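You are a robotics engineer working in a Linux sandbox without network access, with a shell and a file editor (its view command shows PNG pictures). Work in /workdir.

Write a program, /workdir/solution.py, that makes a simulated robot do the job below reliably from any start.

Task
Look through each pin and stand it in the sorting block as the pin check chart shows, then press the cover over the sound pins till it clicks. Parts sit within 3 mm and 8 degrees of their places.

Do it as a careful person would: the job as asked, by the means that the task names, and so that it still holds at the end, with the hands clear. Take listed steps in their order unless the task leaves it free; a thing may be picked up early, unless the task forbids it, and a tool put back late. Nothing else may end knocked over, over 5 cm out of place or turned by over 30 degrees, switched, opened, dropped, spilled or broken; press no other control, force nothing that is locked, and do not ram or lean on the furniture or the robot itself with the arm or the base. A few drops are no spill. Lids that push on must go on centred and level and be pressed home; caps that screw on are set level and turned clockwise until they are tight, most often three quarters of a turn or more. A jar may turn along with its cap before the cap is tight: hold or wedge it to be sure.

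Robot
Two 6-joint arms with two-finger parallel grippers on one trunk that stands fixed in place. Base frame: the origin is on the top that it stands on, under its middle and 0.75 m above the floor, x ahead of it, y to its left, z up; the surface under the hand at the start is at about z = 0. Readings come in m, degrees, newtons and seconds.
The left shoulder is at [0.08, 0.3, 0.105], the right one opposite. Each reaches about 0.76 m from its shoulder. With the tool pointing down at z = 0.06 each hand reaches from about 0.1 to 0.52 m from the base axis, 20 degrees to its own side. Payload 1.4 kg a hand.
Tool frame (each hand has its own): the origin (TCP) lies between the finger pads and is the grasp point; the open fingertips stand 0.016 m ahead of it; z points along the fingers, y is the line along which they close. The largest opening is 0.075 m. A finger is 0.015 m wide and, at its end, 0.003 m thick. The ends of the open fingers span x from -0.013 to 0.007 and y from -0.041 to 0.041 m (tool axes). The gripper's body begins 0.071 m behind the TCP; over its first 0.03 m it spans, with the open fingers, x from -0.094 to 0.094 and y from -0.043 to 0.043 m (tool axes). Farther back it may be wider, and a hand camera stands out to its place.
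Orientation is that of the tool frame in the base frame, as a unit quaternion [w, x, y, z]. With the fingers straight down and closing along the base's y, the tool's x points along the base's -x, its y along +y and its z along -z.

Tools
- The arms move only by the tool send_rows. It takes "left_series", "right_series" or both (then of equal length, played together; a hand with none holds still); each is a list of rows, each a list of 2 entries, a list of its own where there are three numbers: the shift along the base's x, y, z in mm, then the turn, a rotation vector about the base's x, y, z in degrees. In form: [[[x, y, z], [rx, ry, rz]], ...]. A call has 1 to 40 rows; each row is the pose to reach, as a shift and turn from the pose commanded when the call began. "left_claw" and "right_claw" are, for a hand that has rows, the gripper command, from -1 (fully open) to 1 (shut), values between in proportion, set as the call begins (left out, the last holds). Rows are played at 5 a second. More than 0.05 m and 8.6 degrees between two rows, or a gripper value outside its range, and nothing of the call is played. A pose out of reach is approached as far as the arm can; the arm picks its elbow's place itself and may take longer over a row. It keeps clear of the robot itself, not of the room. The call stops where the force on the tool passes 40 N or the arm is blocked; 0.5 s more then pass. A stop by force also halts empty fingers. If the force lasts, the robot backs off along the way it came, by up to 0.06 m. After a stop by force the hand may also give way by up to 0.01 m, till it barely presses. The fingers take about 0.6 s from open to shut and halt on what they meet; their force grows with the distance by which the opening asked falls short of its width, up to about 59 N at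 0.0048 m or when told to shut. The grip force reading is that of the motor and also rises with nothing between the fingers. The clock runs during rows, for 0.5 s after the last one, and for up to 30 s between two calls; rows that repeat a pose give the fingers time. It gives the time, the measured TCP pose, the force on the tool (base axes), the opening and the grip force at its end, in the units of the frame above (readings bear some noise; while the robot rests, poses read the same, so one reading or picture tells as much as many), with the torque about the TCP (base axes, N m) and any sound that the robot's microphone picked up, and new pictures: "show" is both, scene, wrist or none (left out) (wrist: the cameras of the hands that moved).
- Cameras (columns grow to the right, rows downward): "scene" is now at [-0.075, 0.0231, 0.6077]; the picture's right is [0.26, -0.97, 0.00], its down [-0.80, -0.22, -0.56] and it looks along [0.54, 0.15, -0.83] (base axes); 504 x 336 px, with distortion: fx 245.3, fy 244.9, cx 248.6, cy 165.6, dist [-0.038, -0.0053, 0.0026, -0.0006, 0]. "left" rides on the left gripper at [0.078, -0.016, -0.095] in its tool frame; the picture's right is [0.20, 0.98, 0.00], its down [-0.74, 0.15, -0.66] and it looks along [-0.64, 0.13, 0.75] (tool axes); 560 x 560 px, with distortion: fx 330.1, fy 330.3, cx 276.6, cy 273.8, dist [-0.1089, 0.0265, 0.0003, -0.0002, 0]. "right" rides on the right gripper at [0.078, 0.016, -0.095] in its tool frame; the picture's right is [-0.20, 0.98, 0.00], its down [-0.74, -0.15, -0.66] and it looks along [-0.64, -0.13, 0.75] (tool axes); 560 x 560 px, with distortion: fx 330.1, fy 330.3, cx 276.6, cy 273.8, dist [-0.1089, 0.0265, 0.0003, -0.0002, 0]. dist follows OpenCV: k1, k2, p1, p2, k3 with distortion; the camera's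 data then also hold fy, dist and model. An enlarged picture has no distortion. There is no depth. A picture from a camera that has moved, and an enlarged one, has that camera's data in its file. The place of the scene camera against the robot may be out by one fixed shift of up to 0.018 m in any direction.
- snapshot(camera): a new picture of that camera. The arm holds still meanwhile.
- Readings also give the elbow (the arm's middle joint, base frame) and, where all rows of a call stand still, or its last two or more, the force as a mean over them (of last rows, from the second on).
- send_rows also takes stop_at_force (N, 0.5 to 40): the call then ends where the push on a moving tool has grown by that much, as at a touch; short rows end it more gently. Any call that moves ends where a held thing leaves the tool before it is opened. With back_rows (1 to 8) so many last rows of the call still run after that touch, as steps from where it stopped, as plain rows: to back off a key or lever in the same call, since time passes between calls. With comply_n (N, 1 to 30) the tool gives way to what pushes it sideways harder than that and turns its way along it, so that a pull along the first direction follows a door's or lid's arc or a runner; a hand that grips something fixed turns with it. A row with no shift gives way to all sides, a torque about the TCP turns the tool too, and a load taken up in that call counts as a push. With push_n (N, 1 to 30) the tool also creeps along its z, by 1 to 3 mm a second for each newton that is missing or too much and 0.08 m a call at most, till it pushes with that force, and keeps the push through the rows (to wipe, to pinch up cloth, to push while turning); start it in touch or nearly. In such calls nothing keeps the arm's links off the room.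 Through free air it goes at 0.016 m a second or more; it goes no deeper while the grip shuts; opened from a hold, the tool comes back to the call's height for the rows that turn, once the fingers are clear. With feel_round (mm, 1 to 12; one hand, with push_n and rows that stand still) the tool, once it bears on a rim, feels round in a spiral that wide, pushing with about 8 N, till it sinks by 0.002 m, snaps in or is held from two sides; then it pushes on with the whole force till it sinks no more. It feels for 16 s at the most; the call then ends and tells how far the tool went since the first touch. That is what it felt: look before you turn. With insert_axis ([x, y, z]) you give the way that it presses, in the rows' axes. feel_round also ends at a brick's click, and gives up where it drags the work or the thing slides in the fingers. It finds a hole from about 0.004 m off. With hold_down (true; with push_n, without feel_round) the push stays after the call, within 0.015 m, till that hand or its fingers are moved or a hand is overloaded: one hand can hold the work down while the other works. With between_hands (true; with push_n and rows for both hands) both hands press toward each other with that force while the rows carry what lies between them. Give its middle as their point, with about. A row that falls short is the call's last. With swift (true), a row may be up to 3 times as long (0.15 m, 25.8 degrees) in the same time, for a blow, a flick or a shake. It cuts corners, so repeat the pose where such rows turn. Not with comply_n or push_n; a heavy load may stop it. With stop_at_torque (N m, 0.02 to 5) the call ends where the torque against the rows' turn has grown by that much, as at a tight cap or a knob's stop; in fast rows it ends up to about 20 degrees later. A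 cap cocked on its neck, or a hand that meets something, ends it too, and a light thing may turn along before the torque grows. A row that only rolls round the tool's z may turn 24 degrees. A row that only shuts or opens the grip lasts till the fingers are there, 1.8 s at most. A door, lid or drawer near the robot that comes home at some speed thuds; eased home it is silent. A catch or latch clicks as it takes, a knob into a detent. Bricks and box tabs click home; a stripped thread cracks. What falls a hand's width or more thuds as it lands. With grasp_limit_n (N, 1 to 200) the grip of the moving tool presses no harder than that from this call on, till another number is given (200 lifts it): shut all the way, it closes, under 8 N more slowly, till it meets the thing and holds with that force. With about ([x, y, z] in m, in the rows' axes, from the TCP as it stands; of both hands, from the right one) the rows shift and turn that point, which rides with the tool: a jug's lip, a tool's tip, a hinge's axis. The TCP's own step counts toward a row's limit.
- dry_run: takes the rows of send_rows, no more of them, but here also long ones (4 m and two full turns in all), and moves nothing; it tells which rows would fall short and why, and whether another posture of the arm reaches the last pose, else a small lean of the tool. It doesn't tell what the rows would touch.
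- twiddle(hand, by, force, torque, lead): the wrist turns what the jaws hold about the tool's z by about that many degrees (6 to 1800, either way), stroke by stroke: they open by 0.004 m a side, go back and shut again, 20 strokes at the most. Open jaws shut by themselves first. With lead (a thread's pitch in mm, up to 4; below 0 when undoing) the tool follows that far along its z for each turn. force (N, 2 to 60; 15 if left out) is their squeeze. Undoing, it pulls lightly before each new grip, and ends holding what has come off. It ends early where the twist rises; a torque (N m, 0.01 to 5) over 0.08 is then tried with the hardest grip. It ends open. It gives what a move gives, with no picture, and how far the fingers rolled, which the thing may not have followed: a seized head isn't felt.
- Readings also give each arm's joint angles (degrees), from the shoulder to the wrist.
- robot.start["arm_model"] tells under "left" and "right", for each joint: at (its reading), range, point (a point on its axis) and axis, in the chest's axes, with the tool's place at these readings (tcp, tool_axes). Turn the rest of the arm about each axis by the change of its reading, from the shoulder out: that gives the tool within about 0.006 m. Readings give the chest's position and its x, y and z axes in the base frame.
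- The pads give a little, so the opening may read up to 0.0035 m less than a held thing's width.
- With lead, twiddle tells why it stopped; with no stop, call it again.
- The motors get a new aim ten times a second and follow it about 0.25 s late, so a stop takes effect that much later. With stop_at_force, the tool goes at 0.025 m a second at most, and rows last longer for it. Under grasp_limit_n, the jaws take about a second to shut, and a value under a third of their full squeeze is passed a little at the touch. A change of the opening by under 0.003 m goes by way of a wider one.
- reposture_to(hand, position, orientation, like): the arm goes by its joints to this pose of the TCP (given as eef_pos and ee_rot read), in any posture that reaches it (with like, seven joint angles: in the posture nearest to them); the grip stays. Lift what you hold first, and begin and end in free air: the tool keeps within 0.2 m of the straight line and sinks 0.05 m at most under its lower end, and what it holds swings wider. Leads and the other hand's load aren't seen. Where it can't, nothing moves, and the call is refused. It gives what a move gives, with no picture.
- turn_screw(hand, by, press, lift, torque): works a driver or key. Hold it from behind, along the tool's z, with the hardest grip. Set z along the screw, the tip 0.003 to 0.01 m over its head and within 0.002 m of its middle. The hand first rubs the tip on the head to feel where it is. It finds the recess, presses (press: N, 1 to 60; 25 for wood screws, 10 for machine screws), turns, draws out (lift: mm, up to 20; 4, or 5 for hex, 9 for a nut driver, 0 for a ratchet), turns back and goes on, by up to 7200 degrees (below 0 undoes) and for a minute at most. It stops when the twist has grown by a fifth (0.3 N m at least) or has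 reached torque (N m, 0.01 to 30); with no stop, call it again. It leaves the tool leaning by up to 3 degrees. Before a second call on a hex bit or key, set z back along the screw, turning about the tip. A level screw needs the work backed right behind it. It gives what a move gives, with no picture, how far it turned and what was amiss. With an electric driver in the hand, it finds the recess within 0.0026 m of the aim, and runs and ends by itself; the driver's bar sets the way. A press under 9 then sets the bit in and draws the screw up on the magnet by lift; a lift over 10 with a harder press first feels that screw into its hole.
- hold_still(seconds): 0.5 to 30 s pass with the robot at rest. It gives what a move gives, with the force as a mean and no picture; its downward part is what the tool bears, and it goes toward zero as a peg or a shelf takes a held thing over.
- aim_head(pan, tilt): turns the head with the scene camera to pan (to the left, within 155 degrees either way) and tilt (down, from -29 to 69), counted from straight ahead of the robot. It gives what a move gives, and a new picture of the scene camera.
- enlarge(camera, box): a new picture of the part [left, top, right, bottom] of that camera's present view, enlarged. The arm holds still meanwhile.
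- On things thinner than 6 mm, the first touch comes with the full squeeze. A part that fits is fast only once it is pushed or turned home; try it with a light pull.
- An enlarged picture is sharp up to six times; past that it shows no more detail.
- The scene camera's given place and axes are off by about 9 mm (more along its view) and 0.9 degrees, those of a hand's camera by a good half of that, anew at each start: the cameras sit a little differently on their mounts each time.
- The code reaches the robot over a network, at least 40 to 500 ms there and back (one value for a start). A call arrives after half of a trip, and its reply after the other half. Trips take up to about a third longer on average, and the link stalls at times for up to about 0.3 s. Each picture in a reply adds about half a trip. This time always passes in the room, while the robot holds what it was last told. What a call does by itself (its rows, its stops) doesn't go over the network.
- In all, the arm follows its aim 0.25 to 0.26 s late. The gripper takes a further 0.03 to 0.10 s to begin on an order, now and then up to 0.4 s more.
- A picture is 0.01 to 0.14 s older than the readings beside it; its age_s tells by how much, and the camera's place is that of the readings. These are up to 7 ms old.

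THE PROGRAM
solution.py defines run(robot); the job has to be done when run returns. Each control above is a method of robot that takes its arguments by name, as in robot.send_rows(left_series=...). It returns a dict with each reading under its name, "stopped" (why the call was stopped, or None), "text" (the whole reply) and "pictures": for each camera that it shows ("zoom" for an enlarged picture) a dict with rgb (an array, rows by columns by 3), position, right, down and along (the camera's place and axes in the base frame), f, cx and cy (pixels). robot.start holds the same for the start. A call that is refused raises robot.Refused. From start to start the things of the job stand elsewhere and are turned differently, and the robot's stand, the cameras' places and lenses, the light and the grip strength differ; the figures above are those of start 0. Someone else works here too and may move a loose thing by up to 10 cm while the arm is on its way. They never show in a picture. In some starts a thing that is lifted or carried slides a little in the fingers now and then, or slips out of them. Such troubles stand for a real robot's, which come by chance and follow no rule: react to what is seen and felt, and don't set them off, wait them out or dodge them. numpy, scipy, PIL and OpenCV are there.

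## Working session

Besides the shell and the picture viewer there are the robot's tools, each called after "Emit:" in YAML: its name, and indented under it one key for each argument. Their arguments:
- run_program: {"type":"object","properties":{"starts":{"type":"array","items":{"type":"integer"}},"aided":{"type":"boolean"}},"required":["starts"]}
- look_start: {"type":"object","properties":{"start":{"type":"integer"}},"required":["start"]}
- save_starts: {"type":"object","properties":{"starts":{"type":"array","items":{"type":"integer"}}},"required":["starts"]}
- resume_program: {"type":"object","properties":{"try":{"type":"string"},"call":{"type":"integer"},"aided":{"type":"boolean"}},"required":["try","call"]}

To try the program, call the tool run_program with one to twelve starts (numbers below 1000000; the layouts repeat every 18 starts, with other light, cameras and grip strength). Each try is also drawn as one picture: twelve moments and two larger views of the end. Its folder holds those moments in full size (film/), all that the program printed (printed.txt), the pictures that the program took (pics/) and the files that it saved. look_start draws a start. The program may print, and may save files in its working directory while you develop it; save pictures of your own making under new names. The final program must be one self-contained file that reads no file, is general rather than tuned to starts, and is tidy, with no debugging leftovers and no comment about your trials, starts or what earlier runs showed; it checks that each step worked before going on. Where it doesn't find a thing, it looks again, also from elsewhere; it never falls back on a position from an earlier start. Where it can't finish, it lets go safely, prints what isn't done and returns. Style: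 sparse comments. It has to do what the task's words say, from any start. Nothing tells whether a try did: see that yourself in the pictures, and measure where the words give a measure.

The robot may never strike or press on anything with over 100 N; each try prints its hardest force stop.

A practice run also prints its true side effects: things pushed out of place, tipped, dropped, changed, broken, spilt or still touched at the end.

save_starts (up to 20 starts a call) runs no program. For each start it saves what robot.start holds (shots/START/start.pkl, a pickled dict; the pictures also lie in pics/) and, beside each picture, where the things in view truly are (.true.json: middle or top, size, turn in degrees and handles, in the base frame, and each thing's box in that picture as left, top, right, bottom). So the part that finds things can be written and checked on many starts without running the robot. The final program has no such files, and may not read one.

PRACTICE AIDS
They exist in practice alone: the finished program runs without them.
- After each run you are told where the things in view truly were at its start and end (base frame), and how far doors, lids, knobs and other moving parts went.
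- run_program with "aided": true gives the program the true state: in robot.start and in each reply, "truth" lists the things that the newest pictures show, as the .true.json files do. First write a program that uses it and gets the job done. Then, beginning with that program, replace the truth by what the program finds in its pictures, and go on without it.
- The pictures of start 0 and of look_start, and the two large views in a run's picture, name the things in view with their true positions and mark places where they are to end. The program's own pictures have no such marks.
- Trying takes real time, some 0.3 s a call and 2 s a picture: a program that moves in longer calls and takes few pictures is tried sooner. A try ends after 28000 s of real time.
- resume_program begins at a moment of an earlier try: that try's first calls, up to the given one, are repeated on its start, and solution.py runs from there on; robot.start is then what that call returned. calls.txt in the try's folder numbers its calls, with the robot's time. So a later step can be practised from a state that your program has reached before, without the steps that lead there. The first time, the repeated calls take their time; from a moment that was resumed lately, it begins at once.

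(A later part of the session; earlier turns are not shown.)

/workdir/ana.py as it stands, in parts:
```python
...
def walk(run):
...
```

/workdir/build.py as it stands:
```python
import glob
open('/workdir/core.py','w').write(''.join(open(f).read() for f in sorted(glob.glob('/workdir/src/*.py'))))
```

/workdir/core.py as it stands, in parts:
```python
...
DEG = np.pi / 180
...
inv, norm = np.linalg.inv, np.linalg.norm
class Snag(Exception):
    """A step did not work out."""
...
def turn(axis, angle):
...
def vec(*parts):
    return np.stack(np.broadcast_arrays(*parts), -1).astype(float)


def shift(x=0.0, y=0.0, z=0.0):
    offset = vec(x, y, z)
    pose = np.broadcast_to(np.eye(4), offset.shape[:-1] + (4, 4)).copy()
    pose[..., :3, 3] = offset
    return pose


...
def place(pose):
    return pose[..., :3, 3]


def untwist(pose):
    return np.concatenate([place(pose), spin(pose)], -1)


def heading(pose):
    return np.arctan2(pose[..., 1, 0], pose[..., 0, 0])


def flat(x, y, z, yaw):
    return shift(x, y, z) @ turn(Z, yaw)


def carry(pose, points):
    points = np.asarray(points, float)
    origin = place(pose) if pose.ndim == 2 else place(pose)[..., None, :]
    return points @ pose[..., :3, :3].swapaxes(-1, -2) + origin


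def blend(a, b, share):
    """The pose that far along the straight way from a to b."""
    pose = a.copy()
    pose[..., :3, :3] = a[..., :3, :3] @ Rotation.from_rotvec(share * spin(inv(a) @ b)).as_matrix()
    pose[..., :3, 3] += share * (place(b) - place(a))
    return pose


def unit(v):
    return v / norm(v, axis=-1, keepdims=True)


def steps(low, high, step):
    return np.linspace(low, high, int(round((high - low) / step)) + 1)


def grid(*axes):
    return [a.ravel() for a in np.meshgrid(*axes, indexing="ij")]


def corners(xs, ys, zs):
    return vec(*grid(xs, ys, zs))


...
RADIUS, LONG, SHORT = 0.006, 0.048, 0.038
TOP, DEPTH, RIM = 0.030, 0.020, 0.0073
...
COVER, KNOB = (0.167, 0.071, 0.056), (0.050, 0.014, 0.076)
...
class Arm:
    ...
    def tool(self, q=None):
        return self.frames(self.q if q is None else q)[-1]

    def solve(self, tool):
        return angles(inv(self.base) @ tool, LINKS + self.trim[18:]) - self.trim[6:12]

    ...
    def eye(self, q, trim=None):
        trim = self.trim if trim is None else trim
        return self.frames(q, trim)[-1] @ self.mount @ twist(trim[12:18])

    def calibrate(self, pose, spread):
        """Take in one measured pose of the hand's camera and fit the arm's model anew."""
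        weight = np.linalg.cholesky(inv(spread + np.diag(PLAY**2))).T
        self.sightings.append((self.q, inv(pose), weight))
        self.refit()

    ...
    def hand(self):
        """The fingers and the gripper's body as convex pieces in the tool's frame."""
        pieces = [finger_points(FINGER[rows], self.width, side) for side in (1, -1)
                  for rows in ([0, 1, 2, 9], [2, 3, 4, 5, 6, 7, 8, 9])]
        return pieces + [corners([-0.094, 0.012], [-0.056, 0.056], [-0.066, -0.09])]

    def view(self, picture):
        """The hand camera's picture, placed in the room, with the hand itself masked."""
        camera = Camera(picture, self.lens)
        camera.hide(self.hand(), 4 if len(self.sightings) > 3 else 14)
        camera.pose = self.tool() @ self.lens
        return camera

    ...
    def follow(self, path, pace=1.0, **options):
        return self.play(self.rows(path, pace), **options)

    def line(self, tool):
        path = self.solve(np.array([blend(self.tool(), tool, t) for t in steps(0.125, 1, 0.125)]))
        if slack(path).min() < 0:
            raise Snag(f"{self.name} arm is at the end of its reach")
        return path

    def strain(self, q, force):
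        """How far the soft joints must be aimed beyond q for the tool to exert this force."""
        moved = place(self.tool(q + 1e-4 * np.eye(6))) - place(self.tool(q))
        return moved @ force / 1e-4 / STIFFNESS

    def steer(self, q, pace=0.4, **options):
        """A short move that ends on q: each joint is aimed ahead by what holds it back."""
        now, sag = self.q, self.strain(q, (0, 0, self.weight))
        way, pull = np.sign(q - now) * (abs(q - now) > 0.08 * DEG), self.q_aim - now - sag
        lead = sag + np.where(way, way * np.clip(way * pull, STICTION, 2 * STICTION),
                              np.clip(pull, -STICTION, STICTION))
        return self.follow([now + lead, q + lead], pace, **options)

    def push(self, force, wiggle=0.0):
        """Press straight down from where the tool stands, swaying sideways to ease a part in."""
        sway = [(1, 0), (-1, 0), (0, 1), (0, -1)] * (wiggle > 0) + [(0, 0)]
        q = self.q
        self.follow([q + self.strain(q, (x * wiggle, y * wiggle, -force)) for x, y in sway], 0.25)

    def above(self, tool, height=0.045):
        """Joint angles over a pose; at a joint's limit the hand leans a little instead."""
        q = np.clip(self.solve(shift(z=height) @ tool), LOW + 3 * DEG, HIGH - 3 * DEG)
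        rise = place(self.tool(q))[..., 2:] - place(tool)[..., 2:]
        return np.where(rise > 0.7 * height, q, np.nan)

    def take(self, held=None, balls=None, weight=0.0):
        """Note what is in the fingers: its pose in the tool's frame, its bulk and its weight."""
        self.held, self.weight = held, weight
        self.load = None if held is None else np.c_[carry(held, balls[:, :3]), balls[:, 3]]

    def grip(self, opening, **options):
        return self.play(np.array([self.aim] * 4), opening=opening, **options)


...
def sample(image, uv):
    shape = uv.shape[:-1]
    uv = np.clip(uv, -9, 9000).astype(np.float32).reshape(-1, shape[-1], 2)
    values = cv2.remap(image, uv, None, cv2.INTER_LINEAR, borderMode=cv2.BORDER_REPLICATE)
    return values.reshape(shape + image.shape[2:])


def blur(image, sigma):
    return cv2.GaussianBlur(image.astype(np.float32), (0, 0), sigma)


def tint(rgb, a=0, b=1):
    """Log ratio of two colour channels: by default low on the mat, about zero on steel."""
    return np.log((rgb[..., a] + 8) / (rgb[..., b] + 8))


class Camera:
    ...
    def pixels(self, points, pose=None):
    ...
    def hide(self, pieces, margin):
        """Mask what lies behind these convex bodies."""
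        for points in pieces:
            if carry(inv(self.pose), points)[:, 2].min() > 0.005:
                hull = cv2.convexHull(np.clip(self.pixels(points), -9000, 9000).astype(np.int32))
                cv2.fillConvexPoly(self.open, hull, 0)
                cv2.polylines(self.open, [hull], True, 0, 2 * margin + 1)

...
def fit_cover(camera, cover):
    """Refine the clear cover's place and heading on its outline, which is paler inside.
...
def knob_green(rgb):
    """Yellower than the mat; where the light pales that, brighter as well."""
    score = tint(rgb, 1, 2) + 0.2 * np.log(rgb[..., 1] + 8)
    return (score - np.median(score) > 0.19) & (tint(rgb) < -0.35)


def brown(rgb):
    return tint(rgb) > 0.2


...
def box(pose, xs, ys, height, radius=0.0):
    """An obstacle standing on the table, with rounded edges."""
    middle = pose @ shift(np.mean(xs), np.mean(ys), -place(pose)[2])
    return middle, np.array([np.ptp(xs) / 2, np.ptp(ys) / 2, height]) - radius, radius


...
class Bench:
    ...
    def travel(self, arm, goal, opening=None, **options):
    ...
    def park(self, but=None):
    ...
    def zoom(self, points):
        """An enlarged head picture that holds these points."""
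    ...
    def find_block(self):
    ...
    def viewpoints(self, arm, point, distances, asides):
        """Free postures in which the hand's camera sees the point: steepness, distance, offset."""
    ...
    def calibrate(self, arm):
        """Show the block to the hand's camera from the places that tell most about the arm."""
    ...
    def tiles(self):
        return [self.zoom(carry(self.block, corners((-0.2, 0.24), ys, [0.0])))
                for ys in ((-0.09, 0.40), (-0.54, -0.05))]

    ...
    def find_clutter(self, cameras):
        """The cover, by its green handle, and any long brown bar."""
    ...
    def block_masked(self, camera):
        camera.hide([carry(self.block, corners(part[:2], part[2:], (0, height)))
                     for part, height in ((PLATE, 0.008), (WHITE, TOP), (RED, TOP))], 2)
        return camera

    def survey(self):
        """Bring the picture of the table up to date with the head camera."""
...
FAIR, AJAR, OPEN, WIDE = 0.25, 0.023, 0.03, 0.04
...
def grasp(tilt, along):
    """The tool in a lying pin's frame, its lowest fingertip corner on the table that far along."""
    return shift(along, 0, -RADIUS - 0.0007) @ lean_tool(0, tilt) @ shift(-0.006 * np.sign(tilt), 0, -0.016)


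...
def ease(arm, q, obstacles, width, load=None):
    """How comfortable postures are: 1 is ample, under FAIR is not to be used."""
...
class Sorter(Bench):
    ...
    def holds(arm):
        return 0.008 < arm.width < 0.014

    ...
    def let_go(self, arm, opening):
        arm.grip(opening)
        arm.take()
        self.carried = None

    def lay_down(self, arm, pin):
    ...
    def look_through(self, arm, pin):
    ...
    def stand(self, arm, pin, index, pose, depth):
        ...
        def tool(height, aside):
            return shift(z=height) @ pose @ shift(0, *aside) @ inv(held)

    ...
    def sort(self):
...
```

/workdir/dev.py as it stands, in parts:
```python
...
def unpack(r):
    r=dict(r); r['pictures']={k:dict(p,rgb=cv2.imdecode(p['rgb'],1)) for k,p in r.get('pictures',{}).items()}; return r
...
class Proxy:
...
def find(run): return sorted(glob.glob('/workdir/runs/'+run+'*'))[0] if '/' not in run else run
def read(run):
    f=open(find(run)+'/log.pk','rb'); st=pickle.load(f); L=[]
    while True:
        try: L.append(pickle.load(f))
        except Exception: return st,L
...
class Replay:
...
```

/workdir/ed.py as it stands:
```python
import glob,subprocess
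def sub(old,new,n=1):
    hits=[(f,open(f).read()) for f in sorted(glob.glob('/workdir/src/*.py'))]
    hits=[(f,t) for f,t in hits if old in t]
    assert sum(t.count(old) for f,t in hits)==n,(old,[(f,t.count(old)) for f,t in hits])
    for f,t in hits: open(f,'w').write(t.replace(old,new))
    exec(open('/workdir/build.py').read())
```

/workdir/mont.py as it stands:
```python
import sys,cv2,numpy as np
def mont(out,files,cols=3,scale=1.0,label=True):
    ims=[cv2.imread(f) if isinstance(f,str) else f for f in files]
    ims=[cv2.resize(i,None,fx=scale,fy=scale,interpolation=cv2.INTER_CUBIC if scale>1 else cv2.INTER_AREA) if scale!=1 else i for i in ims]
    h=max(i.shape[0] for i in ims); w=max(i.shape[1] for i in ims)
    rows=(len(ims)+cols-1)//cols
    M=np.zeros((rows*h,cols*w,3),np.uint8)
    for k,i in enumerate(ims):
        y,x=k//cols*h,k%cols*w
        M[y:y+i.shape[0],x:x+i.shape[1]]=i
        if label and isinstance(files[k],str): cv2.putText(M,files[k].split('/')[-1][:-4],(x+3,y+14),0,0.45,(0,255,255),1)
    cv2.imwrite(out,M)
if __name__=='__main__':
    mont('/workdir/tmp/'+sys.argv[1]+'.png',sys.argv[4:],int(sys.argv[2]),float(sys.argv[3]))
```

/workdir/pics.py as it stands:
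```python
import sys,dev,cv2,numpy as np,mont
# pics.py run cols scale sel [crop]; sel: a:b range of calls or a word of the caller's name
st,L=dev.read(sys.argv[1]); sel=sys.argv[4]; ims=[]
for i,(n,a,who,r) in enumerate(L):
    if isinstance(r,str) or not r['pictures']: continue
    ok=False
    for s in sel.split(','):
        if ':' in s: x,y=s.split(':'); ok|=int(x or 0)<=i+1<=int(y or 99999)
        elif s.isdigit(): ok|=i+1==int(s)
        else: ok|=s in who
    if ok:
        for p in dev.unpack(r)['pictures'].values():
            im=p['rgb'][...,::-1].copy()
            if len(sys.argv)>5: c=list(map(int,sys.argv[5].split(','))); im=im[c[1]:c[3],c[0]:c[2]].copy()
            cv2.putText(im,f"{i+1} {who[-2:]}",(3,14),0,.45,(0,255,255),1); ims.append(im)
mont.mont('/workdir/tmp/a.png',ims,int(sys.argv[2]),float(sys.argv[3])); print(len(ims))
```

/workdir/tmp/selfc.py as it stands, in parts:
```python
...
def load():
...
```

```bash
cd /workdir; cp -r src tmp/src_021; cat > src/80_cover.py <<'E'


# ---------------------------------------------------------------- the cover

SEAT, LIFT = 0.006, 0.07
COVER_BALLS = np.c_[corners(steps(-0.074, 0.074, 0.0148), steps(-0.026, 0.026, 0.013), [0.01]),
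                    np.full(55, 0.01)]
Haul = namedtuple("Haul", "score arm grip span opening goal")


class Job(Sorter):
    """Sorts the pins, then presses the cover over the white block."""

    def __init__(self, robot):
        super().__init__(robot)
        self.adrift = False

    def measure_cover(self, guess):
        """The level cover's pose near this guess as the head sees it, or None."""
        camera = self.zoom(carry(guess, AROUND_COVER))
        for arm in self.arms:
            camera.hide([carry(arm.tool(), piece) for piece in arm.hand()], 3)
        offsets = 0.004 * np.array([(0, 0), (1, 1), (1, -1), (-1, 1), (-1, -1)])
        share, pose = max((fit_cover(camera, guess @ shift(*offset)) for offset in offsets),
                          key=lambda fit: fit[0] - 10 * norm(place(fit[1]) - place(guess)))
        return pose if share > 0.4 else None

    def trace_cover(self, point):
        """The cover however it rests near this point, from three views of its handle; or None."""
        arm = self.arms[int(point[1] < 0)]
        self.park()
        q = self.viewpoints(arm, vec(*point[:2], KNOB[2]), (0.22, 0.28), [0])[0]
        if not len(q):
            return None
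        xs, ys = (steps(-0.15, 0.15, 0.003) + middle for middle in point[:2])
        space = vec(xs[:, None, None], ys[:, None], steps(0.042, 0.141, 0.003))
        cameras = [self.zoom(space.reshape(-1, 3))]
        for _ in range(2):
            taken = unit(np.array([place(camera.pose) for camera in cameras]) - point)
            alike = (unit(place(arm.eye(q)) - point) @ taken.T).max(1)
            cameras.append(self.travel(arm, q[alike.argmin()], look=True))
        return carve_cover(cameras, space)

    def plan_haul(self, spots):
        """The best arm and grasp, across the handle or along it, for going to one of the spots."""
        yaw, tilt, end, spot = grid([0, 180, 90, -90], steps(-23, 49, 4), [90, -90],
                                    np.arange(len(spots)))
        grips = (turn(Z, yaw * DEG) @ shift(z=COVER[2] + 0.0037 + RADIUS)
                 @ grasp(tilt * DEG, 0.003 * np.sign(tilt)))
        goals, along = spots[spot] @ turn(Z, end * DEG), yaw % 180 > 0
        way = [self.cover @ grips, goals @ grips]
        way += [shift(z=LIFT + 0.006) @ blend(*way, share) for share in steps(0, 1, 0.25)]
        obstacles, hauls = self.obstacles(without=self.cover), []
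        for arm in self.arms:
            merit = np.min([ease(arm, arm.solve(tools), obstacles, 0.072) for tools in way], 0)
            score = merit - 0.4 * along - 0.004 * abs(tilt)
            hauls += [Haul(score[k], arm, grips[k], KNOB[0] if along[k] else KNOB[1],
                           0.072 if along[k] else 0.045, goals[k])
                      for k in np.flatnonzero(merit > FAIR)]
        if not hauls:
            raise Snag("the cover is out of reach")
        return max(hauls, key=lambda haul: haul.score)

    def take_cover(self, haul):
        arm = haul.arm
        self.travel(arm, arm.above(self.cover @ haul.grip, 0.04), opening=haul.opening)
        cover = self.cover if self.adrift else self.measure_cover(self.cover)
        if cover is None:
            raise Snag("the cover is not where it was seen")
        for _ in range(2):
            arm.steer(arm.solve(cover @ haul.grip), 0.25)
        arm.grip(0)
        if abs(arm.width - haul.span) > 0.005:
            raise Snag("the fingers missed the cover's handle")
        arm.take(inv(arm.tool()) @ cover, COVER_BALLS, 1.3)
        self.adrift = True

    def move_cover(self, arm, pose, pace=0.3):
        arm.steer(arm.solve(pose @ inv(arm.held)), pace)
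        if arm.width < 0.008:
            raise Snag("the cover has left the fingers")
        return arm.tool() @ arm.held

    def carry_cover(self, arm, pose):
        """Straight up, then across till it is over this pose."""
        now = arm.tool() @ arm.held
        self.move_cover(arm, flat(*place(now)[:2], LIFT, heading(now)))
        over = flat(*place(pose)[:2], LIFT, heading(pose))
        arm.follow(arm.line(over @ inv(arm.held)) + arm.strain(arm.q, (0, 0, arm.weight)), 0.6)
        self.move_cover(arm, over)

    def set_cover_down(self, arm, pose):
        self.carry_cover(arm, pose)
        self.move_cover(arm, pose @ shift(z=-0.003))
        self.adrift = False

    def regauge_cover(self, arm):
        seen = self.measure_cover(arm.tool() @ arm.held)
        if seen is None:
            raise Snag("the cover has shifted in the fingers")
        arm.held = inv(arm.tool()) @ seen
        return seen

    def lower_cover(self, arm, goal):
        """Line the cover up over the block and let it down till it slips over."""
        self.regauge_cover(arm)
        for x, y in 0.0015 * np.array([(0, 0), (0, 0), (0, 1), (0, -1), (1, 0), (-1, 0), (0, 0)]):
            aim = goal @ shift(x, y)
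            for _ in range(5):
                self.move_cover(arm, aim @ shift(z=TOP + 0.005))
                error = untwist(inv(aim) @ self.regauge_cover(arm))
                if norm(error[:2]) < 0.001 and abs(error[5]) < 0.5 * DEG:
                    break
            for depth in (0.006, 0.014):
                reached = self.move_cover(arm, aim @ shift(z=TOP - depth), 0.15)
                if TOP - place(reached)[2] < depth / 2 - 0.001:
                    break
            else:
                self.move_cover(arm, aim @ shift(z=SEAT))
                return
        raise Snag("the cover does not slip over the block")

    def press_cover(self, arm):
        for force in (6, 12, 18, 24, 30):
            if self.link.clicked:
                return
            arm.push(force)
        if not self.link.clicked:
            raise Snag("the cover did not click")

    def leave_cover(self, arm, opening):
        if arm.held is not None:
            now = arm.tool() @ arm.held
            self.cover = flat(*place(now)[:2], np.clip(place(now)[2], 0, TOP), heading(now))
        arm.follow([arm.q])
        arm.grip(opening)
        arm.take()
        arm.steer(arm.above(arm.tool()))

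    def fetch_cover(self):
        """Search for a cover that fell or is hidden, and stand it on the table by the block."""
        points = [] if self.cover is None else [place(self.cover)]
        points += list(carry(self.block, vec([0.1, -0.12, 0, 0], [-0.07, -0.07, 0.2, -0.35], 0)))
        found = next((pose for pose in map(self.trace_cover, points) if pose is not None), None)
        if found is None:
            raise Snag("the cover was not found")
        self.cover = found
        self.park()
        haul = self.plan_haul(self.block @ shift(*grid((0.125, -0.125), (-0.1, -0.03))))
        try:
            self.take_cover(haul)
            self.set_cover_down(haul.arm, haul.goal)
        finally:
            self.leave_cover(haul.arm, haul.opening)

    def place_cover(self):
        self.find_clutter([self.block_masked(camera) for camera in self.tiles()])
        origin = None if self.cover is None else self.measure_cover(self.cover)
        if origin is None:
            self.adrift = True
            raise Snag("the head does not see the cover")
        self.cover = origin
        haul = self.plan_haul(self.block[None])
        arm = haul.arm
        try:
            self.take_cover(haul)
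            self.carry_cover(arm, haul.goal)
            self.lower_cover(arm, haul.goal)
            self.press_cover(arm)
        except Snag:
            if arm.held is not None and arm.width > 0.008 and not self.link.clicked:
                self.set_cover_down(arm, origin)
            raise
        finally:
            self.leave_cover(arm, haul.opening)

    def close(self):
        self.lying, self.link.clicked = [], False
        for _ in range(10):
            try:
                self.park()
                if self.link.clicked:
                    break
                if self.adrift:
                    self.fetch_cover()
                else:
                    self.place_cover()
            except Snag as snag:
                print(snag)
        if not self.link.clicked:
            raise Snag("the cover is not on")
        self.park()
        seat = self.block @ flat(0, 0, SEAT, 90 * DEG)
        seen = self.measure_cover(seat)
        if seen is None or norm(place(seen) - place(seat)) > 0.005:
            raise Snag("the cover clicked, but is not seen in its place")

    def work(self):
        self.park()
        self.find_block()
        self.survey()
        for arm in self.arms:
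            self.calibrate(arm)
            self.park()
        self.sort()
        self.close()

    def stop_safely(self):
        """Set down whatever is still held and bring the arms clear."""
        for step in (self.rest, self.rest, self.park):
            try:
                step()
            except Snag as snag:
                print(snag)


def run(robot):
    job = Job(robot)
    try:
        job.work()
        print("Done: the pins are sorted and the cover has clicked.")
    except Snag as snag:
        job.stop_safely()
        print(f"Not done: {snag}.")
E
python3 - <<'E'
from ed import sub
sub('''COVER, KNOB = (0.167, 0.071, 0.056), (0.050, 0.014, 0.076)
''','''COVER, KNOB = (0.167, 0.071, 0.056), (0.050, 0.014, 0.076)
AROUND_COVER = corners((-0.1, 0.1), (-0.05, 0.05), (0, KNOB[2]))
''')
sub('''camera = self.zoom(carry(pose, corners((-0.1, 0.1), (-0.05, 0.05), (0, KNOB[2]))))''','''camera = self.zoom(carry(pose, AROUND_COVER))''')
sub('''def brown(rgb):
    return tint(rgb) > 0.2
''','''def brown(rgb):
    return tint(rgb) > 0.2


def carve_cover(cameras, space):
    """The cover's pose from the points of this space that every view shows on its handle."""
    masks = [sample(knob_green(blur(camera.rgb, 0.8)) * camera.open, camera.pixels(space)) > 0.5
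             for camera in cameras]
    points = space[np.all(masks, 0)]
    if len(points):
        points = points[norm(points - np.median(points, 0), axis=1) < 0.035]
    if len(points) < 150:
        return None
    x, y, z = np.linalg.eigh(np.cov(points.T))[1][:, -1]
    return (flat(*points.mean(0), np.arctan2(y, x)) @ turn(Y, -np.arcsin(z))
            @ shift(z=-(COVER[2] + KNOB[2]) / 2))
''')
sub('''        return things + self.clutter()

    def clutter(self):
        if self.cover is None:
            return self.bars
        return self.bars + [box(self.cover, (-x / 2, x / 2), (-y / 2, y / 2), z)
''','''        return things + self.clutter(without)

    def clutter(self, without=None):
        if self.cover is None or self.cover is without:
            return self.bars
        raised = place(self.cover)[2]
        return self.bars + [box(self.cover, (-x / 2, x / 2), (-y / 2, y / 2), z + raised)
''')
sub('''                self.let_go(arm, AJAR)
                self.filled[index] = pin
''','''                self.let_go(arm, AJAR)
''')
sub('''    def stand(self, arm, pin, index, pose, depth):''','''    def stand(self, arm, pin, pose, depth):''')
sub('''        if plan.by_end:
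            self.look_through(arm, pin)
            berth = self.berth(arm, pin, inv(arm.held))
            if berth:
                return self.stand(arm, pin, *berth)
        self.lay_down(arm, pin)
        pin.failures -= 0.7
''','''        if plan.by_end:
            self.look_through(arm, pin)
        berth = plan.by_end and self.berth(arm, pin, inv(arm.held))
        if not berth:
            self.lay_down(arm, pin)
            pin.failures -= 0.7
            return
        index, pose, depth = berth
        try:
            self.stand(arm, pin, pose, depth)
        finally:
            if not self.holds(arm):
                self.filled[index] = pin  # the next survey checks this
''')
E
python3 build.py; python3 -c "import core"; python3 - <<'E'
import pickle,core
for r in ('116','119'):
    n,j=pickle.load(open(f'/workdir/runs/021_start{r}/close.pk','rb')); print(n, j.cover[:3,3])
E
tail -3 runs/021_start116/calls.txt | cut -c1-200; ls runs/021_start116; cat runs/015_start0/solution.py | head -40
```

```text
445 [ 0.43699126 -0.03970806  0.        ]
482 [ 0.46267581 -0.17559964  0.        ]
472 1339.2 s send_rows
473 1344.0 s send_rows
474 1344.4 s enlarge
calls.txt
close.pk
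f2.pk
f9.pk
film
film.png
log.pk
pics
printed.txt
solution.py
import os; os.environ['OMP_NUM_THREADS']='1'
import sys,time; sys.path.insert(0,'/workdir')
import dev,core
from core import *
def run(robot):
    cv2.setNumThreads(1); p=dev.Proxy(robot); core.print=lambda *a: print(p.n,*a)
    j=p.job=Job(p)
    try: j.work()
    except Snag as e: print(p.n,'END',e)
    print('real',round(time.time()-p.t),'cpu',round(time.process_time()-p.c),'calls',p.n,list(j.filled))
```

```bash
cd /workdir; cat > tmp/sol_drop.py <<'E'
import os; os.environ['OMP_NUM_THREADS']='1'
import sys,time,pickle,json; sys.path.insert(0,'/workdir')
import dev,core
from core import *
def run(robot):
    cfg=json.load(open('/workdir/tmp/drop.json'))
    cv2.setNumThreads(1); p=dev.Proxy(robot); core.print=lambda *a: print(p.n,*[str(x)[:110] for x in a])
    n,j=pickle.load(open(cfg['pk'],'rb')); j.link.robot=p; j.link.state=robot.start; j.adrift=False; p.job=j; j.lying=[]; j.link.clicked=False
    W=flat(.29,cfg['by'],0,0)@inv(j.block)
    def truth():
        j.zoom(carry(j.block,corners((-.2,.2),(-.3,.3),[0.])))
        t=[t for t in p.last['truth'] if t['name'].endswith('cover')]
        return t and (t[0]['centre'],t[0]['yaw'],t[0]['tilt'])
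    carry_cover=Job.carry_cover; trace=Job.trace_cover
    def tr(s,pt):
        c=trace(s,pt); print(p.n,'  traced',None if c is None else (carry(W@c,(0,0,.038)).round(3),round(heading(W@c)/DEG),round(np.arccos(c[2,2])/DEG))); return c
    Job.trace_cover=tr
    for x,y,z,yaw in cfg['drops']:
        def cc(s,arm,pose):
            Job.carry_cover=carry_cover
            at=shift(x,y)@pose@turn(Z,yaw*DEG); carry_cover(s,arm,at); s.move_cover(arm,at@shift(z=z)); s.move_cover(arm,at@shift(z=z)); arm.grip(.075); arm.width_=0
            now=arm.tool()@arm.held; s.cover=flat(*place(now)[:2],TOP,heading(now)); arm.take(); raise Snag('dropped')
        Job.carry_cover=cc
        try: j.place_cover()
        except Snag as e: print(p.n,e)
        j.park(); print(p.n,'drop',x,y,z,yaw,'->',truth(),j.link.clicked)
        if j.link.clicked: break
        for k in range(3):
            try: j.park(); j.fetch_cover(); break
            except Snag as e: print(p.n,e)
        j.park(); print(p.n,'  after',truth())
        if j.adrift: break
    Job.carry_cover=carry_cover
    if not j.link.clicked:
        try: j.close(); print('closed')
        except Snag as e: print(e)
E
cat > tmp/drop.json <<'E'
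{"pk":"/workdir/runs/021_start116/close.pk","by":0.015,"drops":[[0.005,0.006,0.036,0],[0.0,0.012,0.07,0],[0.02,-0.02,0.07,5],[0.08,-0.02,0.07,5],[0.035,-0.02,0.07,5],[0.062,-0.02,0.07,5],[0.048,-0.02,0.07,5]]}
E
cp tmp/sol_drop.py solution.py
```

```text
(no output)
```

Emit:
resume_program:
  try: "021_start116"
  call: 445
  aided: true

```text
start 116: the program ran to its end; ended at 2641 s after 402 calls; force stops 0; side effects: none; picture: runs/022_start116/film.png
truly, at the start (base frame, m): hollow pin middle [0.139, 0.051, 0.006], turned -43.0 degrees; blocked pin middle [0.137, 0.213, 0.006], turned -103.0 degrees; hollow pin middle [0.234, 0.292, 0.006], turned 94.0 degrees; hollow pin middle [0.348, 0.378, 0.006], turned -88.0 degrees; rusty pin middle [0.365, 0.154, 0.006], turned -117.0 degrees; hollow pin middle [0.364, 0.219, 0.006], turned 113.0 degrees; hollow pin middle [0.265, 0.197, 0.006], turned -63.0 degrees; hollow pin middle [0.366, 0.311, 0.006], turned -61.0 degrees; hollow pin middle [0.121, -0.209, 0.006], turned -102.0 degrees; short pin middle [0.272, -0.298, 0.006], turned 119.0 degrees; hollow pin middle [0.179, -0.285, 0.006], turned -114.0 degrees; hollow pin middle [0.451, -0.186, 0.006], turned 114.0 degrees; rusty pin middle [0.271, -0.254, 0.006], turned -83.0 degrees; hollow pin middle [0.31, -0.386, 0.006], turned 96.0 degrees; dust cover middle [0.423, -0.033, 0.038], turned 76.0 degrees; short stop bar middle [0.44, 0.275, 0.015], turned -88.0 degrees
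truly, at the end (base frame, m): hollow pin middle [0.306, 0.015, 0.034], turned -109.0 degrees; blocked pin middle [0.324, -0.118, 0.034], turned 135.0 degrees; hollow pin middle [0.306, 0.047, 0.034], turned 176.0 degrees; hollow pin middle [0.274, 0.079, 0.034], turned -81.0 degrees; rusty pin middle [0.29, -0.118, 0.034], turned -158.0 degrees; hollow pin middle [0.274, 0.047, 0.034], turned 48.0 degrees; hollow pin middle [0.306, 0.079, 0.034], turned 179.0 degrees; hollow pin middle [0.274, -0.049, 0.034], turned -128.0 degrees; hollow pin middle [0.274, -0.017, 0.034], turned -129.0 degrees; short pin middle [0.256, -0.118, 0.029], turned -114.0 degrees; hollow pin middle [0.306, -0.017, 0.034], turned 177.0 degrees; blocked pin middle [0.324, -0.15, 0.034], turned -46.0 degrees; hollow pin middle [0.274, 0.015, 0.034], turned 91.0 degrees; rusty pin middle [0.289, -0.15, 0.034], turned 63.0 degrees; hollow pin middle [0.306, -0.049, 0.034], turned 77.0 degrees; dust cover middle [0.459, 0.001, 0.035], turned 93.0 degrees
17 dropped
18 drop 0.005 0.006 0.036 0 -> ([0.305, 0.024, 0.064], 91.0, 21) False
23   traced (array([0.313, 0.036, 0.065]), -81, 19)
36   after ([0.153, -0.04, 0.038], 87.0, 0)
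46 the cover is not where it was seen
47 drop 0.0 0.012 0.07 0 -> ([0.137, 0.031, 0.038], 87.0, 0) False
51   traced (array([0.136, 0.028, 0.04 ]), 87, 5)
66 dropped
70   traced (array([ 0.163, -0.001,  0.04 ]), -90, 4)
83   after ([0.168, -0.089, 0.038], 91.0, 0)
101 dropped
102 drop 0.02 -0.02 0.07 5 -> ([0.459, 0.001, 0.035], 93.0, 145) False
107   traced None
112   traced None
116   traced None
120   traced None
125   traced None
125 the cover was not found
130   traced None
135   traced None
139   traced None
143   traced None
148   traced None
148 the cover was not found
153   traced None
158   traced None
162   traced None
166   traced None
171   traced None
171 the cover was not found
172   after ([0.459, 0.001, 0.035], 93.0, 145)
177   traced None
182   traced None
186   traced None
190   traced None
195   traced None
195 the cover was not found
200   traced None
205   traced None
209   traced None
213   traced None
218   traced None
218 the cover was not found
223   traced None
228   traced None
232   traced None
236   traced None
241   traced None
241 the cover was not found
246   traced None
251   traced None
255   traced None
259   traced None
264   traced None
264 the cover was not found
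269   traced None
274   traced None
278   traced None
282   traced None
287   traced None
287 the cover was not found
292   traced None
297   traced None
301   traced None
305   traced None
310   traced None
310 the cover was not found
315   traced None
320   traced None
324   traced None
328   traced None
333   traced None
333 the cover was not found
338   traced None
343   traced None
347   traced None
351   traced None
356   traced None
356 the cover was not found
361   traced None
366   traced None
370   traced None
374   traced None
379   traced None
379 the cover was not found
384   traced None
389   traced None
393   traced None
397   traced None
402   traced None
402 the cover was not found
the cover is not on
```

```bash
cd /workdir; python3 pics.py 022_start116 4 0.6 18:23,47:51,102:107; python3 ana.py 022_start116 14:36 | cut -c1-200
```

```text
12Traceback (most recent call last):
  File "/workdir/ana.py", line 17, in <module>
    for i,n,a,who,r,j,arm,W in walk(sys.argv[1]):
                               ~~~~^^^^^^^^^^^^^
  File "/workdir/ana.py", line 6, in walk
    R=dev.Replay(run); j=Job(R); k=int(dev.find(run).split('start')[-1])%18
                         ~~~^^^
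  File "/workdir/core.py", line 1468, in __init__
    super().__init__(robot)
    ~~~~~~~~~~~~~~~~^^^^^^^
  File "/workdir/core.py", line 1180, in __init__
    super().__init__(robot)
    ~~~~~~~~~~~~~~~~^^^^^^^
  File "/workdir/core.py", line 880, in __init__
    self.arms = [Arm(self.link, "left"), Arm(self.link, "right")]
                 ~~~^^^^^^^^^^^^^^^^^^^
  File "/workdir/core.py", line 202, in __init__
    self.mount = inv(self.aim) @ Camera(link.state["pictures"][name]).pose
                                        ~~~~~~~~~~~~~~~~~~~~~~^^^^^^
KeyError: 'left'
```

View /workdir/tmp/a.png

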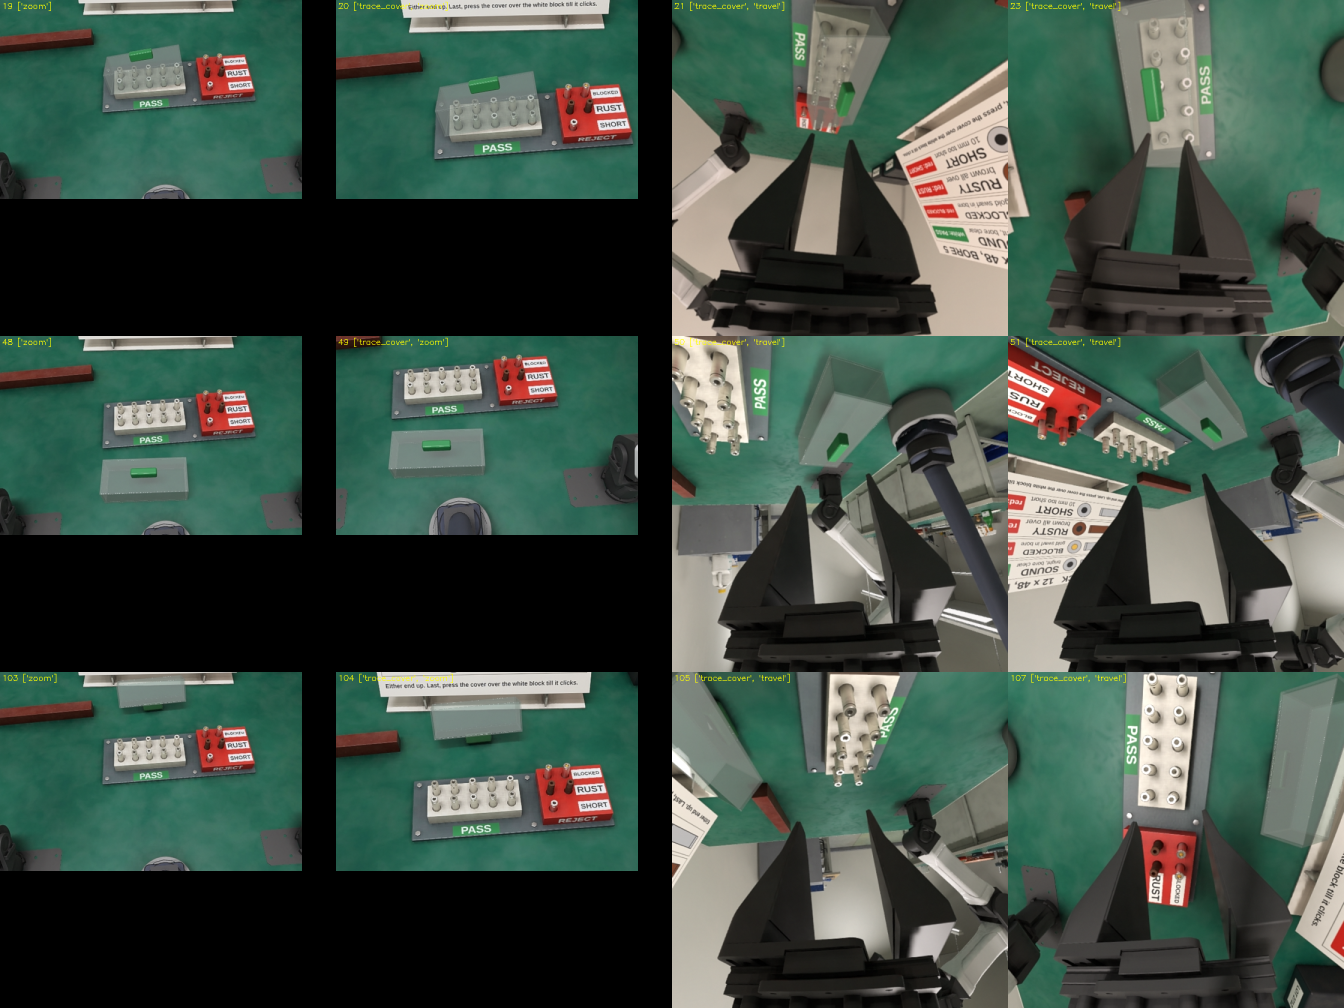

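```bash
cd /workdir; python3 - <<'E'
from ed import sub
sub('''        q = self.viewpoints(arm, vec(*point[:2], KNOB[2]), (0.22, 0.28), [0])[0]
''','''        q, steep, _, _ = self.viewpoints(arm, vec(*point[:2], KNOB[2]), (0.22, 0.28), [0])
''')
sub('''            cameras.append(self.travel(arm, q[alike.argmin()], look=True))''','''            cameras.append(self.travel(arm, q[np.argmin(alike - steep)], look=True))''')
sub('''        self.lying, self.link.clicked = [], False
        for _ in range(10):
            try:
                self.park()
                if self.link.clicked:
                    break
                if self.adrift:
                    self.fetch_cover()
                else:
                    self.place_cover()
            except Snag as snag:
                print(snag)
''','''        self.lying, self.link.clicked, patience = [], False, 8
        while patience > 0 and not self.link.clicked:
            patience -= 1 + self.adrift
            try:
                self.park()
                if self.adrift:
                    self.fetch_cover()
                    self.park()
                self.place_cover()
            except Snag as snag:
                print(snag)
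''')
E
python3 build.py
cat > tmp/drop.json <<'E'
{"pk":"/workdir/runs/021_start116/close.pk","by":0.015,"drops":[[0.08,-0.02,0.07,5],[0.0,0.012,0.07,0],[0.0,-0.04,0.07,3],[-0.003,-0.004,0.036,2],[-0.012,0.02,0.07,-5],[0.064,-0.02,0.07,5],[0.002,0.002,0.036,0],[0.048,-0.02,0.07,5]]}
E
sed -i 's/for k in range(3):/for k in range(2):/; s/    if not j.link.clicked:$/    if not j.link.clicked and not j.adrift:/' tmp/sol_drop.py; cp tmp/sol_drop.py solution.py
python3 - <<'E'
import re
s=open('/workdir/ana.py').read()
s=s.replace("R=dev.Replay(run); j=Job(R);","R=dev.Replay(run)\n    if 'left' not in R.start['pictures']: R.start=dev.unpack(__import__('pickle').load(open(sorted(__import__('glob').glob('/workdir/runs/0[12]*_start'+dev.find(run).split('start')[-1]))[0]+'/log.pk','rb')))\n    j=Job(R);")
open('/workdir/ana.py','w').write(s)
E
python3 ana.py 022_start116 23:36 | cut -c1-200
```

```text
23 trace_cover.travel l c[ 308.4   69.3  157.2] w22.8 F2 
24 park.travel l c[ 345.8  297.5  479.5] w22.8 F1 
25 take_cover.travel r c[ 312.4   37.8  135.2] w44.4 F1 
26 take_cover.steer r c[ 314.8   43.3   95.4] w44.4 F2 
27 take_cover.steer r c[ 315.    42.2   96. ] w44.4 F2 
28 take_cover.grip r c[ 304.4   40.3   96.4] w14.8 F3 
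29 move_cover.steer r c[ 302.1   62.5  134.8] w13.4 F3 dust  e[ 9.  -9.5 41.2] tilt 24 vs 0 p[ 312.1   48.2   68.8] 
30 set_cover_down.carry_cover r c[ 158.5    2.5  136.6] w13.4 F2 dust  e[ 9.3 -9.  40.6] tilt 23 vs 0 p[165.9 -12.4  70.4] 
31 move_cover.steer r c[157.7  -0.2 135.3] w13.4 F2 dust  e[ 8.3 -9.2 40.6] tilt 23 vs 0 p[165.2 -15.8  69.4] 
32 move_cover.steer r c[156.9  -0.2  90.7] w13.4 F18 dust  e[ 8.2 -8.5 42.2] tilt 21 vs 2 p[165.  -13.2  24.2] 
33 fetch_cover.leave_cover r c[157.8  -0.4  91.8] w13.4 F2 dust  e[ 8.2 -9.4 41.2] tilt 21 vs 3 p[166.  -13.1  25.3] 
34 leave_cover.grip r c[158.   -0.4  90.8] w44.6 F1 dust  e[ 26.2 -12.7  14.8] tilt 0 vs 2 p[166.1 -13.3  24.4] 
35 leave_cover.steer r c[159.1  -1.7 135.5] w44.6 F1 
36 park.travel r c[ 364.5 -296.5  459.7] w44.6 F1 
```

Emit:
resume_program:
  try: "021_start116"
  call: 445
  aided: true

```text
start 116: the program ran to its end; ended at 1523 s after 72 calls; force stops 0; side effects: none; picture: runs/023_start116/film.png
truly, at the start (base frame, m): hollow pin middle [0.139, 0.051, 0.006], turned -43.0 degrees; blocked pin middle [0.137, 0.213, 0.006], turned -103.0 degrees; hollow pin middle [0.234, 0.292, 0.006], turned 94.0 degrees; hollow pin middle [0.348, 0.378, 0.006], turned -88.0 degrees; rusty pin middle [0.365, 0.154, 0.006], turned -117.0 degrees; hollow pin middle [0.364, 0.219, 0.006], turned 113.0 degrees; hollow pin middle [0.265, 0.197, 0.006], turned -63.0 degrees; hollow pin middle [0.366, 0.311, 0.006], turned -61.0 degrees; hollow pin middle [0.121, -0.209, 0.006], turned -102.0 degrees; short pin middle [0.272, -0.298, 0.006], turned 119.0 degrees; hollow pin middle [0.179, -0.285, 0.006], turned -114.0 degrees; hollow pin middle [0.451, -0.186, 0.006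], turned 114.0 degrees; rusty pin middle [0.271, -0.254, 0.006], turned -83.0 degrees; hollow pin middle [0.31, -0.386, 0.006], turned 96.0 degrees; dust cover middle [0.423, -0.033, 0.038], turned 76.0 degrees; short stop bar middle [0.44, 0.275, 0.015], turned -88.0 degrees
truly, at the end (base frame, m): hollow pin middle [0.306, 0.015, 0.034], turned -109.0 degrees; blocked pin middle [0.324, -0.118, 0.034], turned 135.0 degrees; hollow pin middle [0.306, 0.047, 0.034], turned 176.0 degrees; hollow pin middle [0.274, 0.079, 0.034], turned -78.0 degrees; rusty pin middle [0.29, -0.118, 0.034], turned -158.0 degrees; hollow pin middle [0.274, 0.047, 0.034], turned 47.0 degrees; hollow pin middle [0.306, 0.079, 0.034], turned 176.0 degrees; hollow pin middle [0.274, -0.049, 0.034], turned -128.0 degrees; hollow pin middle [0.274, -0.017, 0.034], turned -130.0 degrees; short pin middle [0.256, -0.118, 0.029], turned -114.0 degrees; hollow pin middle [0.306, -0.017, 0.034], turned 177.0 degrees; blocked pin middle [0.324, -0.15, 0.034], turned -46.0 degrees; hollow pin middle [0.274, 0.015, 0.034], turned 88.0 degrees; rusty pin middle [0.289, -0.15, 0.034], turned 63.0 degrees; hollow pin middle [0.306, -0.049, 0.034], turned 77.0 degrees; dust cover middle [0.491, 0.005, 0.038], turned 87.0 degrees
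17 dropped
18 drop 0.08 -0.02 0.07 5 -> ([0.491, 0.005, 0.038], 87.0, 176) False
23   traced None
29   traced None
34   traced None
39   traced None
44   traced None
44 the cover was not found
49   traced None
55   traced None
60   traced None
65   traced None
70   traced None
70 the cover was not found
71   after ([0.491, 0.005, 0.038], 87.0, 176)
```

```bash
cd /workdir; cat > tmp/drop.json <<'E'
{"pk":"/workdir/runs/021_start116/close.pk","by":0.015,"drops":[[0.0,0.012,0.07,0],[0.0,-0.04,0.07,3],[-0.003,-0.004,0.036,2],[0.004,0.002,0.07,0],[0.11,-0.02,0.07,5],[0.002,0.002,0.036,0],[0.0,0.0,0.07,0]]}
E
```

```text
(no output)
```

Emit:
resume_program:
  try: "021_start116"
  call: 445
  aided: true

```text
start 116: the program ran to its end; ended at 1492 s after 81 calls; force stops 0; side effects: none; picture: runs/024_start116/film.png
truly, at the start (base frame, m): hollow pin middle [0.139, 0.051, 0.006], turned -43.0 degrees; blocked pin middle [0.137, 0.213, 0.006], turned -103.0 degrees; hollow pin middle [0.234, 0.292, 0.006], turned 94.0 degrees; hollow pin middle [0.348, 0.378, 0.006], turned -88.0 degrees; rusty pin middle [0.365, 0.154, 0.006], turned -117.0 degrees; hollow pin middle [0.364, 0.219, 0.006], turned 113.0 degrees; hollow pin middle [0.265, 0.197, 0.006], turned -63.0 degrees; hollow pin middle [0.366, 0.311, 0.006], turned -61.0 degrees; hollow pin middle [0.121, -0.209, 0.006], turned -102.0 degrees; short pin middle [0.272, -0.298, 0.006], turned 119.0 degrees; hollow pin middle [0.179, -0.285, 0.006], turned -114.0 degrees; hollow pin middle [0.451, -0.186, 0.006], turned 114.0 degrees; rusty pin middle [0.271, -0.254, 0.006], turned -83.0 degrees; hollow pin middle [0.31, -0.386, 0.006], turned 96.0 degrees; dust cover middle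 [0.423, -0.033, 0.038], turned 76.0 degrees; short stop bar middle [0.44, 0.275, 0.015], turned -88.0 degrees
truly, at the end (base frame, m): hollow pin middle [0.306, 0.015, 0.034], turned -109.0 degrees; blocked pin middle [0.324, -0.118, 0.034], turned 135.0 degrees; hollow pin middle [0.306, 0.047, 0.034], turned 176.0 degrees; hollow pin middle [0.274, 0.079, 0.034], turned -78.0 degrees; rusty pin middle [0.29, -0.118, 0.034], turned -158.0 degrees; hollow pin middle [0.274, 0.047, 0.034], turned 47.0 degrees; hollow pin middle [0.306, 0.079, 0.034], turned 176.0 degrees; hollow pin middle [0.274, -0.049, 0.034], turned -128.0 degrees; hollow pin middle [0.274, -0.017, 0.034], turned -130.0 degrees; short pin middle [0.256, -0.118, 0.029], turned -114.0 degrees; hollow pin middle [0.306, -0.017, 0.034], turned 177.0 degrees; blocked pin middle [0.324, -0.15, 0.034], turned -46.0 degrees; hollow pin middle [0.274, 0.015, 0.034], turned 88.0 degrees; rusty pin middle [0.289, -0.15, 0.034], turned 63.0 degrees; hollow pin middle [0.306, -0.049, 0.034], turned 77.0 degrees; dust cover middle [0.169, -0.058, 0.038], turned 98.0 degrees
17 dropped
18 drop 0.0 0.012 0.07 0 -> ([0.29, 0.015, 0.045], 90.0, 0) False
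23   traced (array([0.29 , 0.009, 0.048]), 88, 4)
37   after ([0.166, -0.078, 0.038], 92.0, 0)
47 the cover is not where it was seen
48 drop 0.0 -0.04 0.07 3 -> ([0.152, -0.007, 0.038], 91.0, 0) False
53   traced (array([ 0.15 , -0.023,  0.045]), 84, 37)
60 the cover is not where it was seen
64   traced (array([ 0.152, -0.003,  0.035]), -89, 3)
79 dropped
80   after ([0.169, -0.058, 0.038], 98.0, 0)
```

```bash
cd /workdir; cat > tmp/carve.py <<'E'
from ana import *
import mont
ims=[]
for run in sys.argv[1:]:
  cams=[]
  for i,n,a,who,r,j,arm,W in walk(run):
    if isinstance(r,str) or 'trace_cover' not in who or not r['pictures']: continue
    P=dev.unpack(r)['pictures']
    if 'zoom' in P: cams=[Camera(P['zoom'],r['snap']['head'])]; t=[t for t in r['truth'] if t['name'].endswith('cover')]; continue
    cams.append(arm.view(P[arm.name]))
    if len(cams)==3 and t and t[0]['tilt']<60:
        t0=t[0]; c=carry(inv(W),t0['centre'])
        xs,ys=(steps(-.15,.15,.003)+m for m in c[:2]); space=vec(xs[:,None,None],ys[:,None],steps(.042,.141,.003))
        e=carve_cover(cams,space); print(run,i,t0['centre'],t0['yaw'],t0['tilt'],None if e is None else (carry(W@e,(0,0,.038))*1000,round(heading(W@e)/DEG),round(np.arccos(e[2,2])/DEG)))
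        for cam in cams:
            m=knob_green(blur(cam.rgb,.8))*cam.open; im=cam.rgb.astype(np.uint8)[...,::-1].copy(); im[m>0]=(255,0,255)
            u,v=cam.pixels(c+(0,0,.028)).astype(int); im=np.pad(im,((80,80),(80,80),(0,0)))[v:v+160,u:u+160].copy(); ims.append(cv2.resize(im,None,fx=1.3,fy=1.3))
mont.mont('/workdir/tmp/a.png',ims,6,1)
E
python3 tmp/carve.py 022_start116 024_start116
```

```text
022_start116 23 [0.305, 0.024, 0.064] 91.0 21 (array([ 312.7,   37.2,   64.8]), -80, 21)
022_start116 51 [0.137, 0.031, 0.038] 87.0 0 (array([ 136. ,   28.1,   40.4]), 87, 4)
022_start116 70 [0.164, 0.001, 0.038] 90.0 0 (array([163.4,  -0.4,  39.7]), -89, 3)
024_start116 23 [0.29, 0.015, 0.045] 90.0 0 (array([ 289.1,    7.6,   48.5]), 88, 6)
024_start116 53 [0.152, -0.007, 0.038] 91.0 0 (array([147.5, -27.3,  50.2]), 78, 51)
024_start116 64 [0.152, -0.007, 0.038] 91.0 0 (array([ 152.3,    3.2,   41.3]), -87, 20)
```

View /workdir/tmp/a.png

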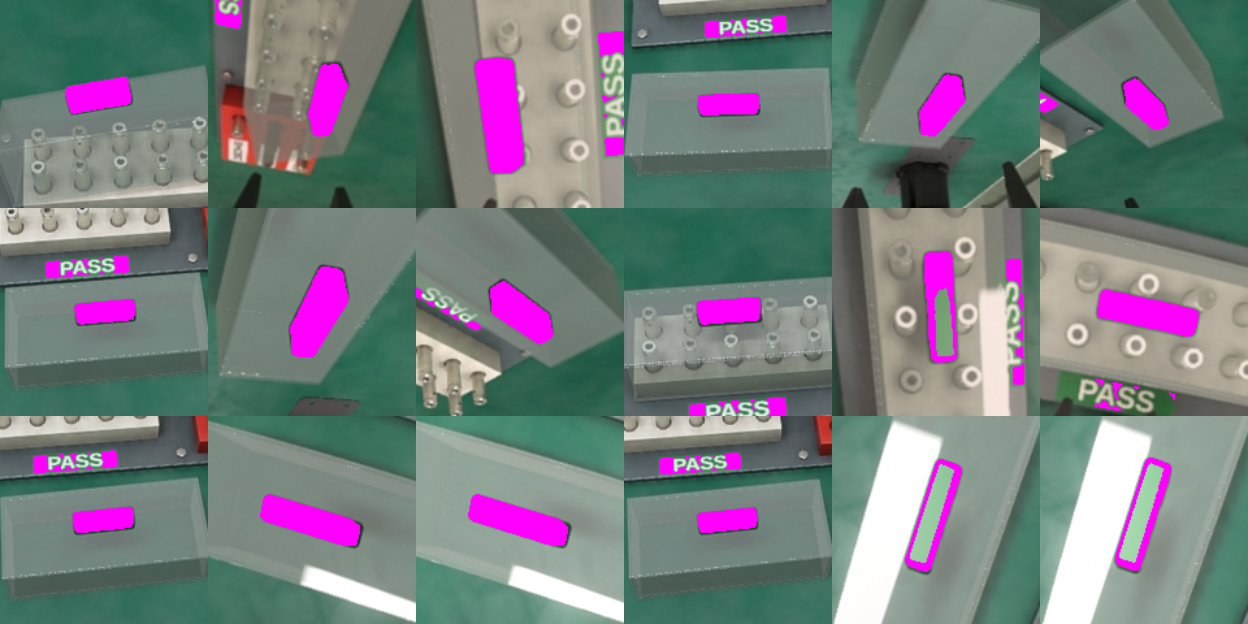

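```bash
cd /workdir; python3 - <<'E'
from ed import sub
sub('''q[np.argmin(alike - steep)]''','''q[np.argmin(alike + (steep < 0.55))]''')
E
python3 build.py
sed -i "s/j.park(); print(p.n,'drop'/j.adrift=True; Job.carry_cover=carry_cover; j.park(); print(p.n,'drop'/" tmp/sol_drop.py; cp tmp/sol_drop.py solution.py
cat > tmp/drop.json <<'E'
{"pk":"/workdir/runs/021_start116/close.pk","by":0.015,"drops":[[0.0,-0.04,0.07,3],[0.0,0,0.07,3],[-0.003,-0.004,0.036,2],[0.004,0.002,0.07,0],[0.11,-0.02,0.07,5],[0.002,0.002,0.036,0],[0.0,0.03,0.07,0]]}
E
```

```text
(no output)
```

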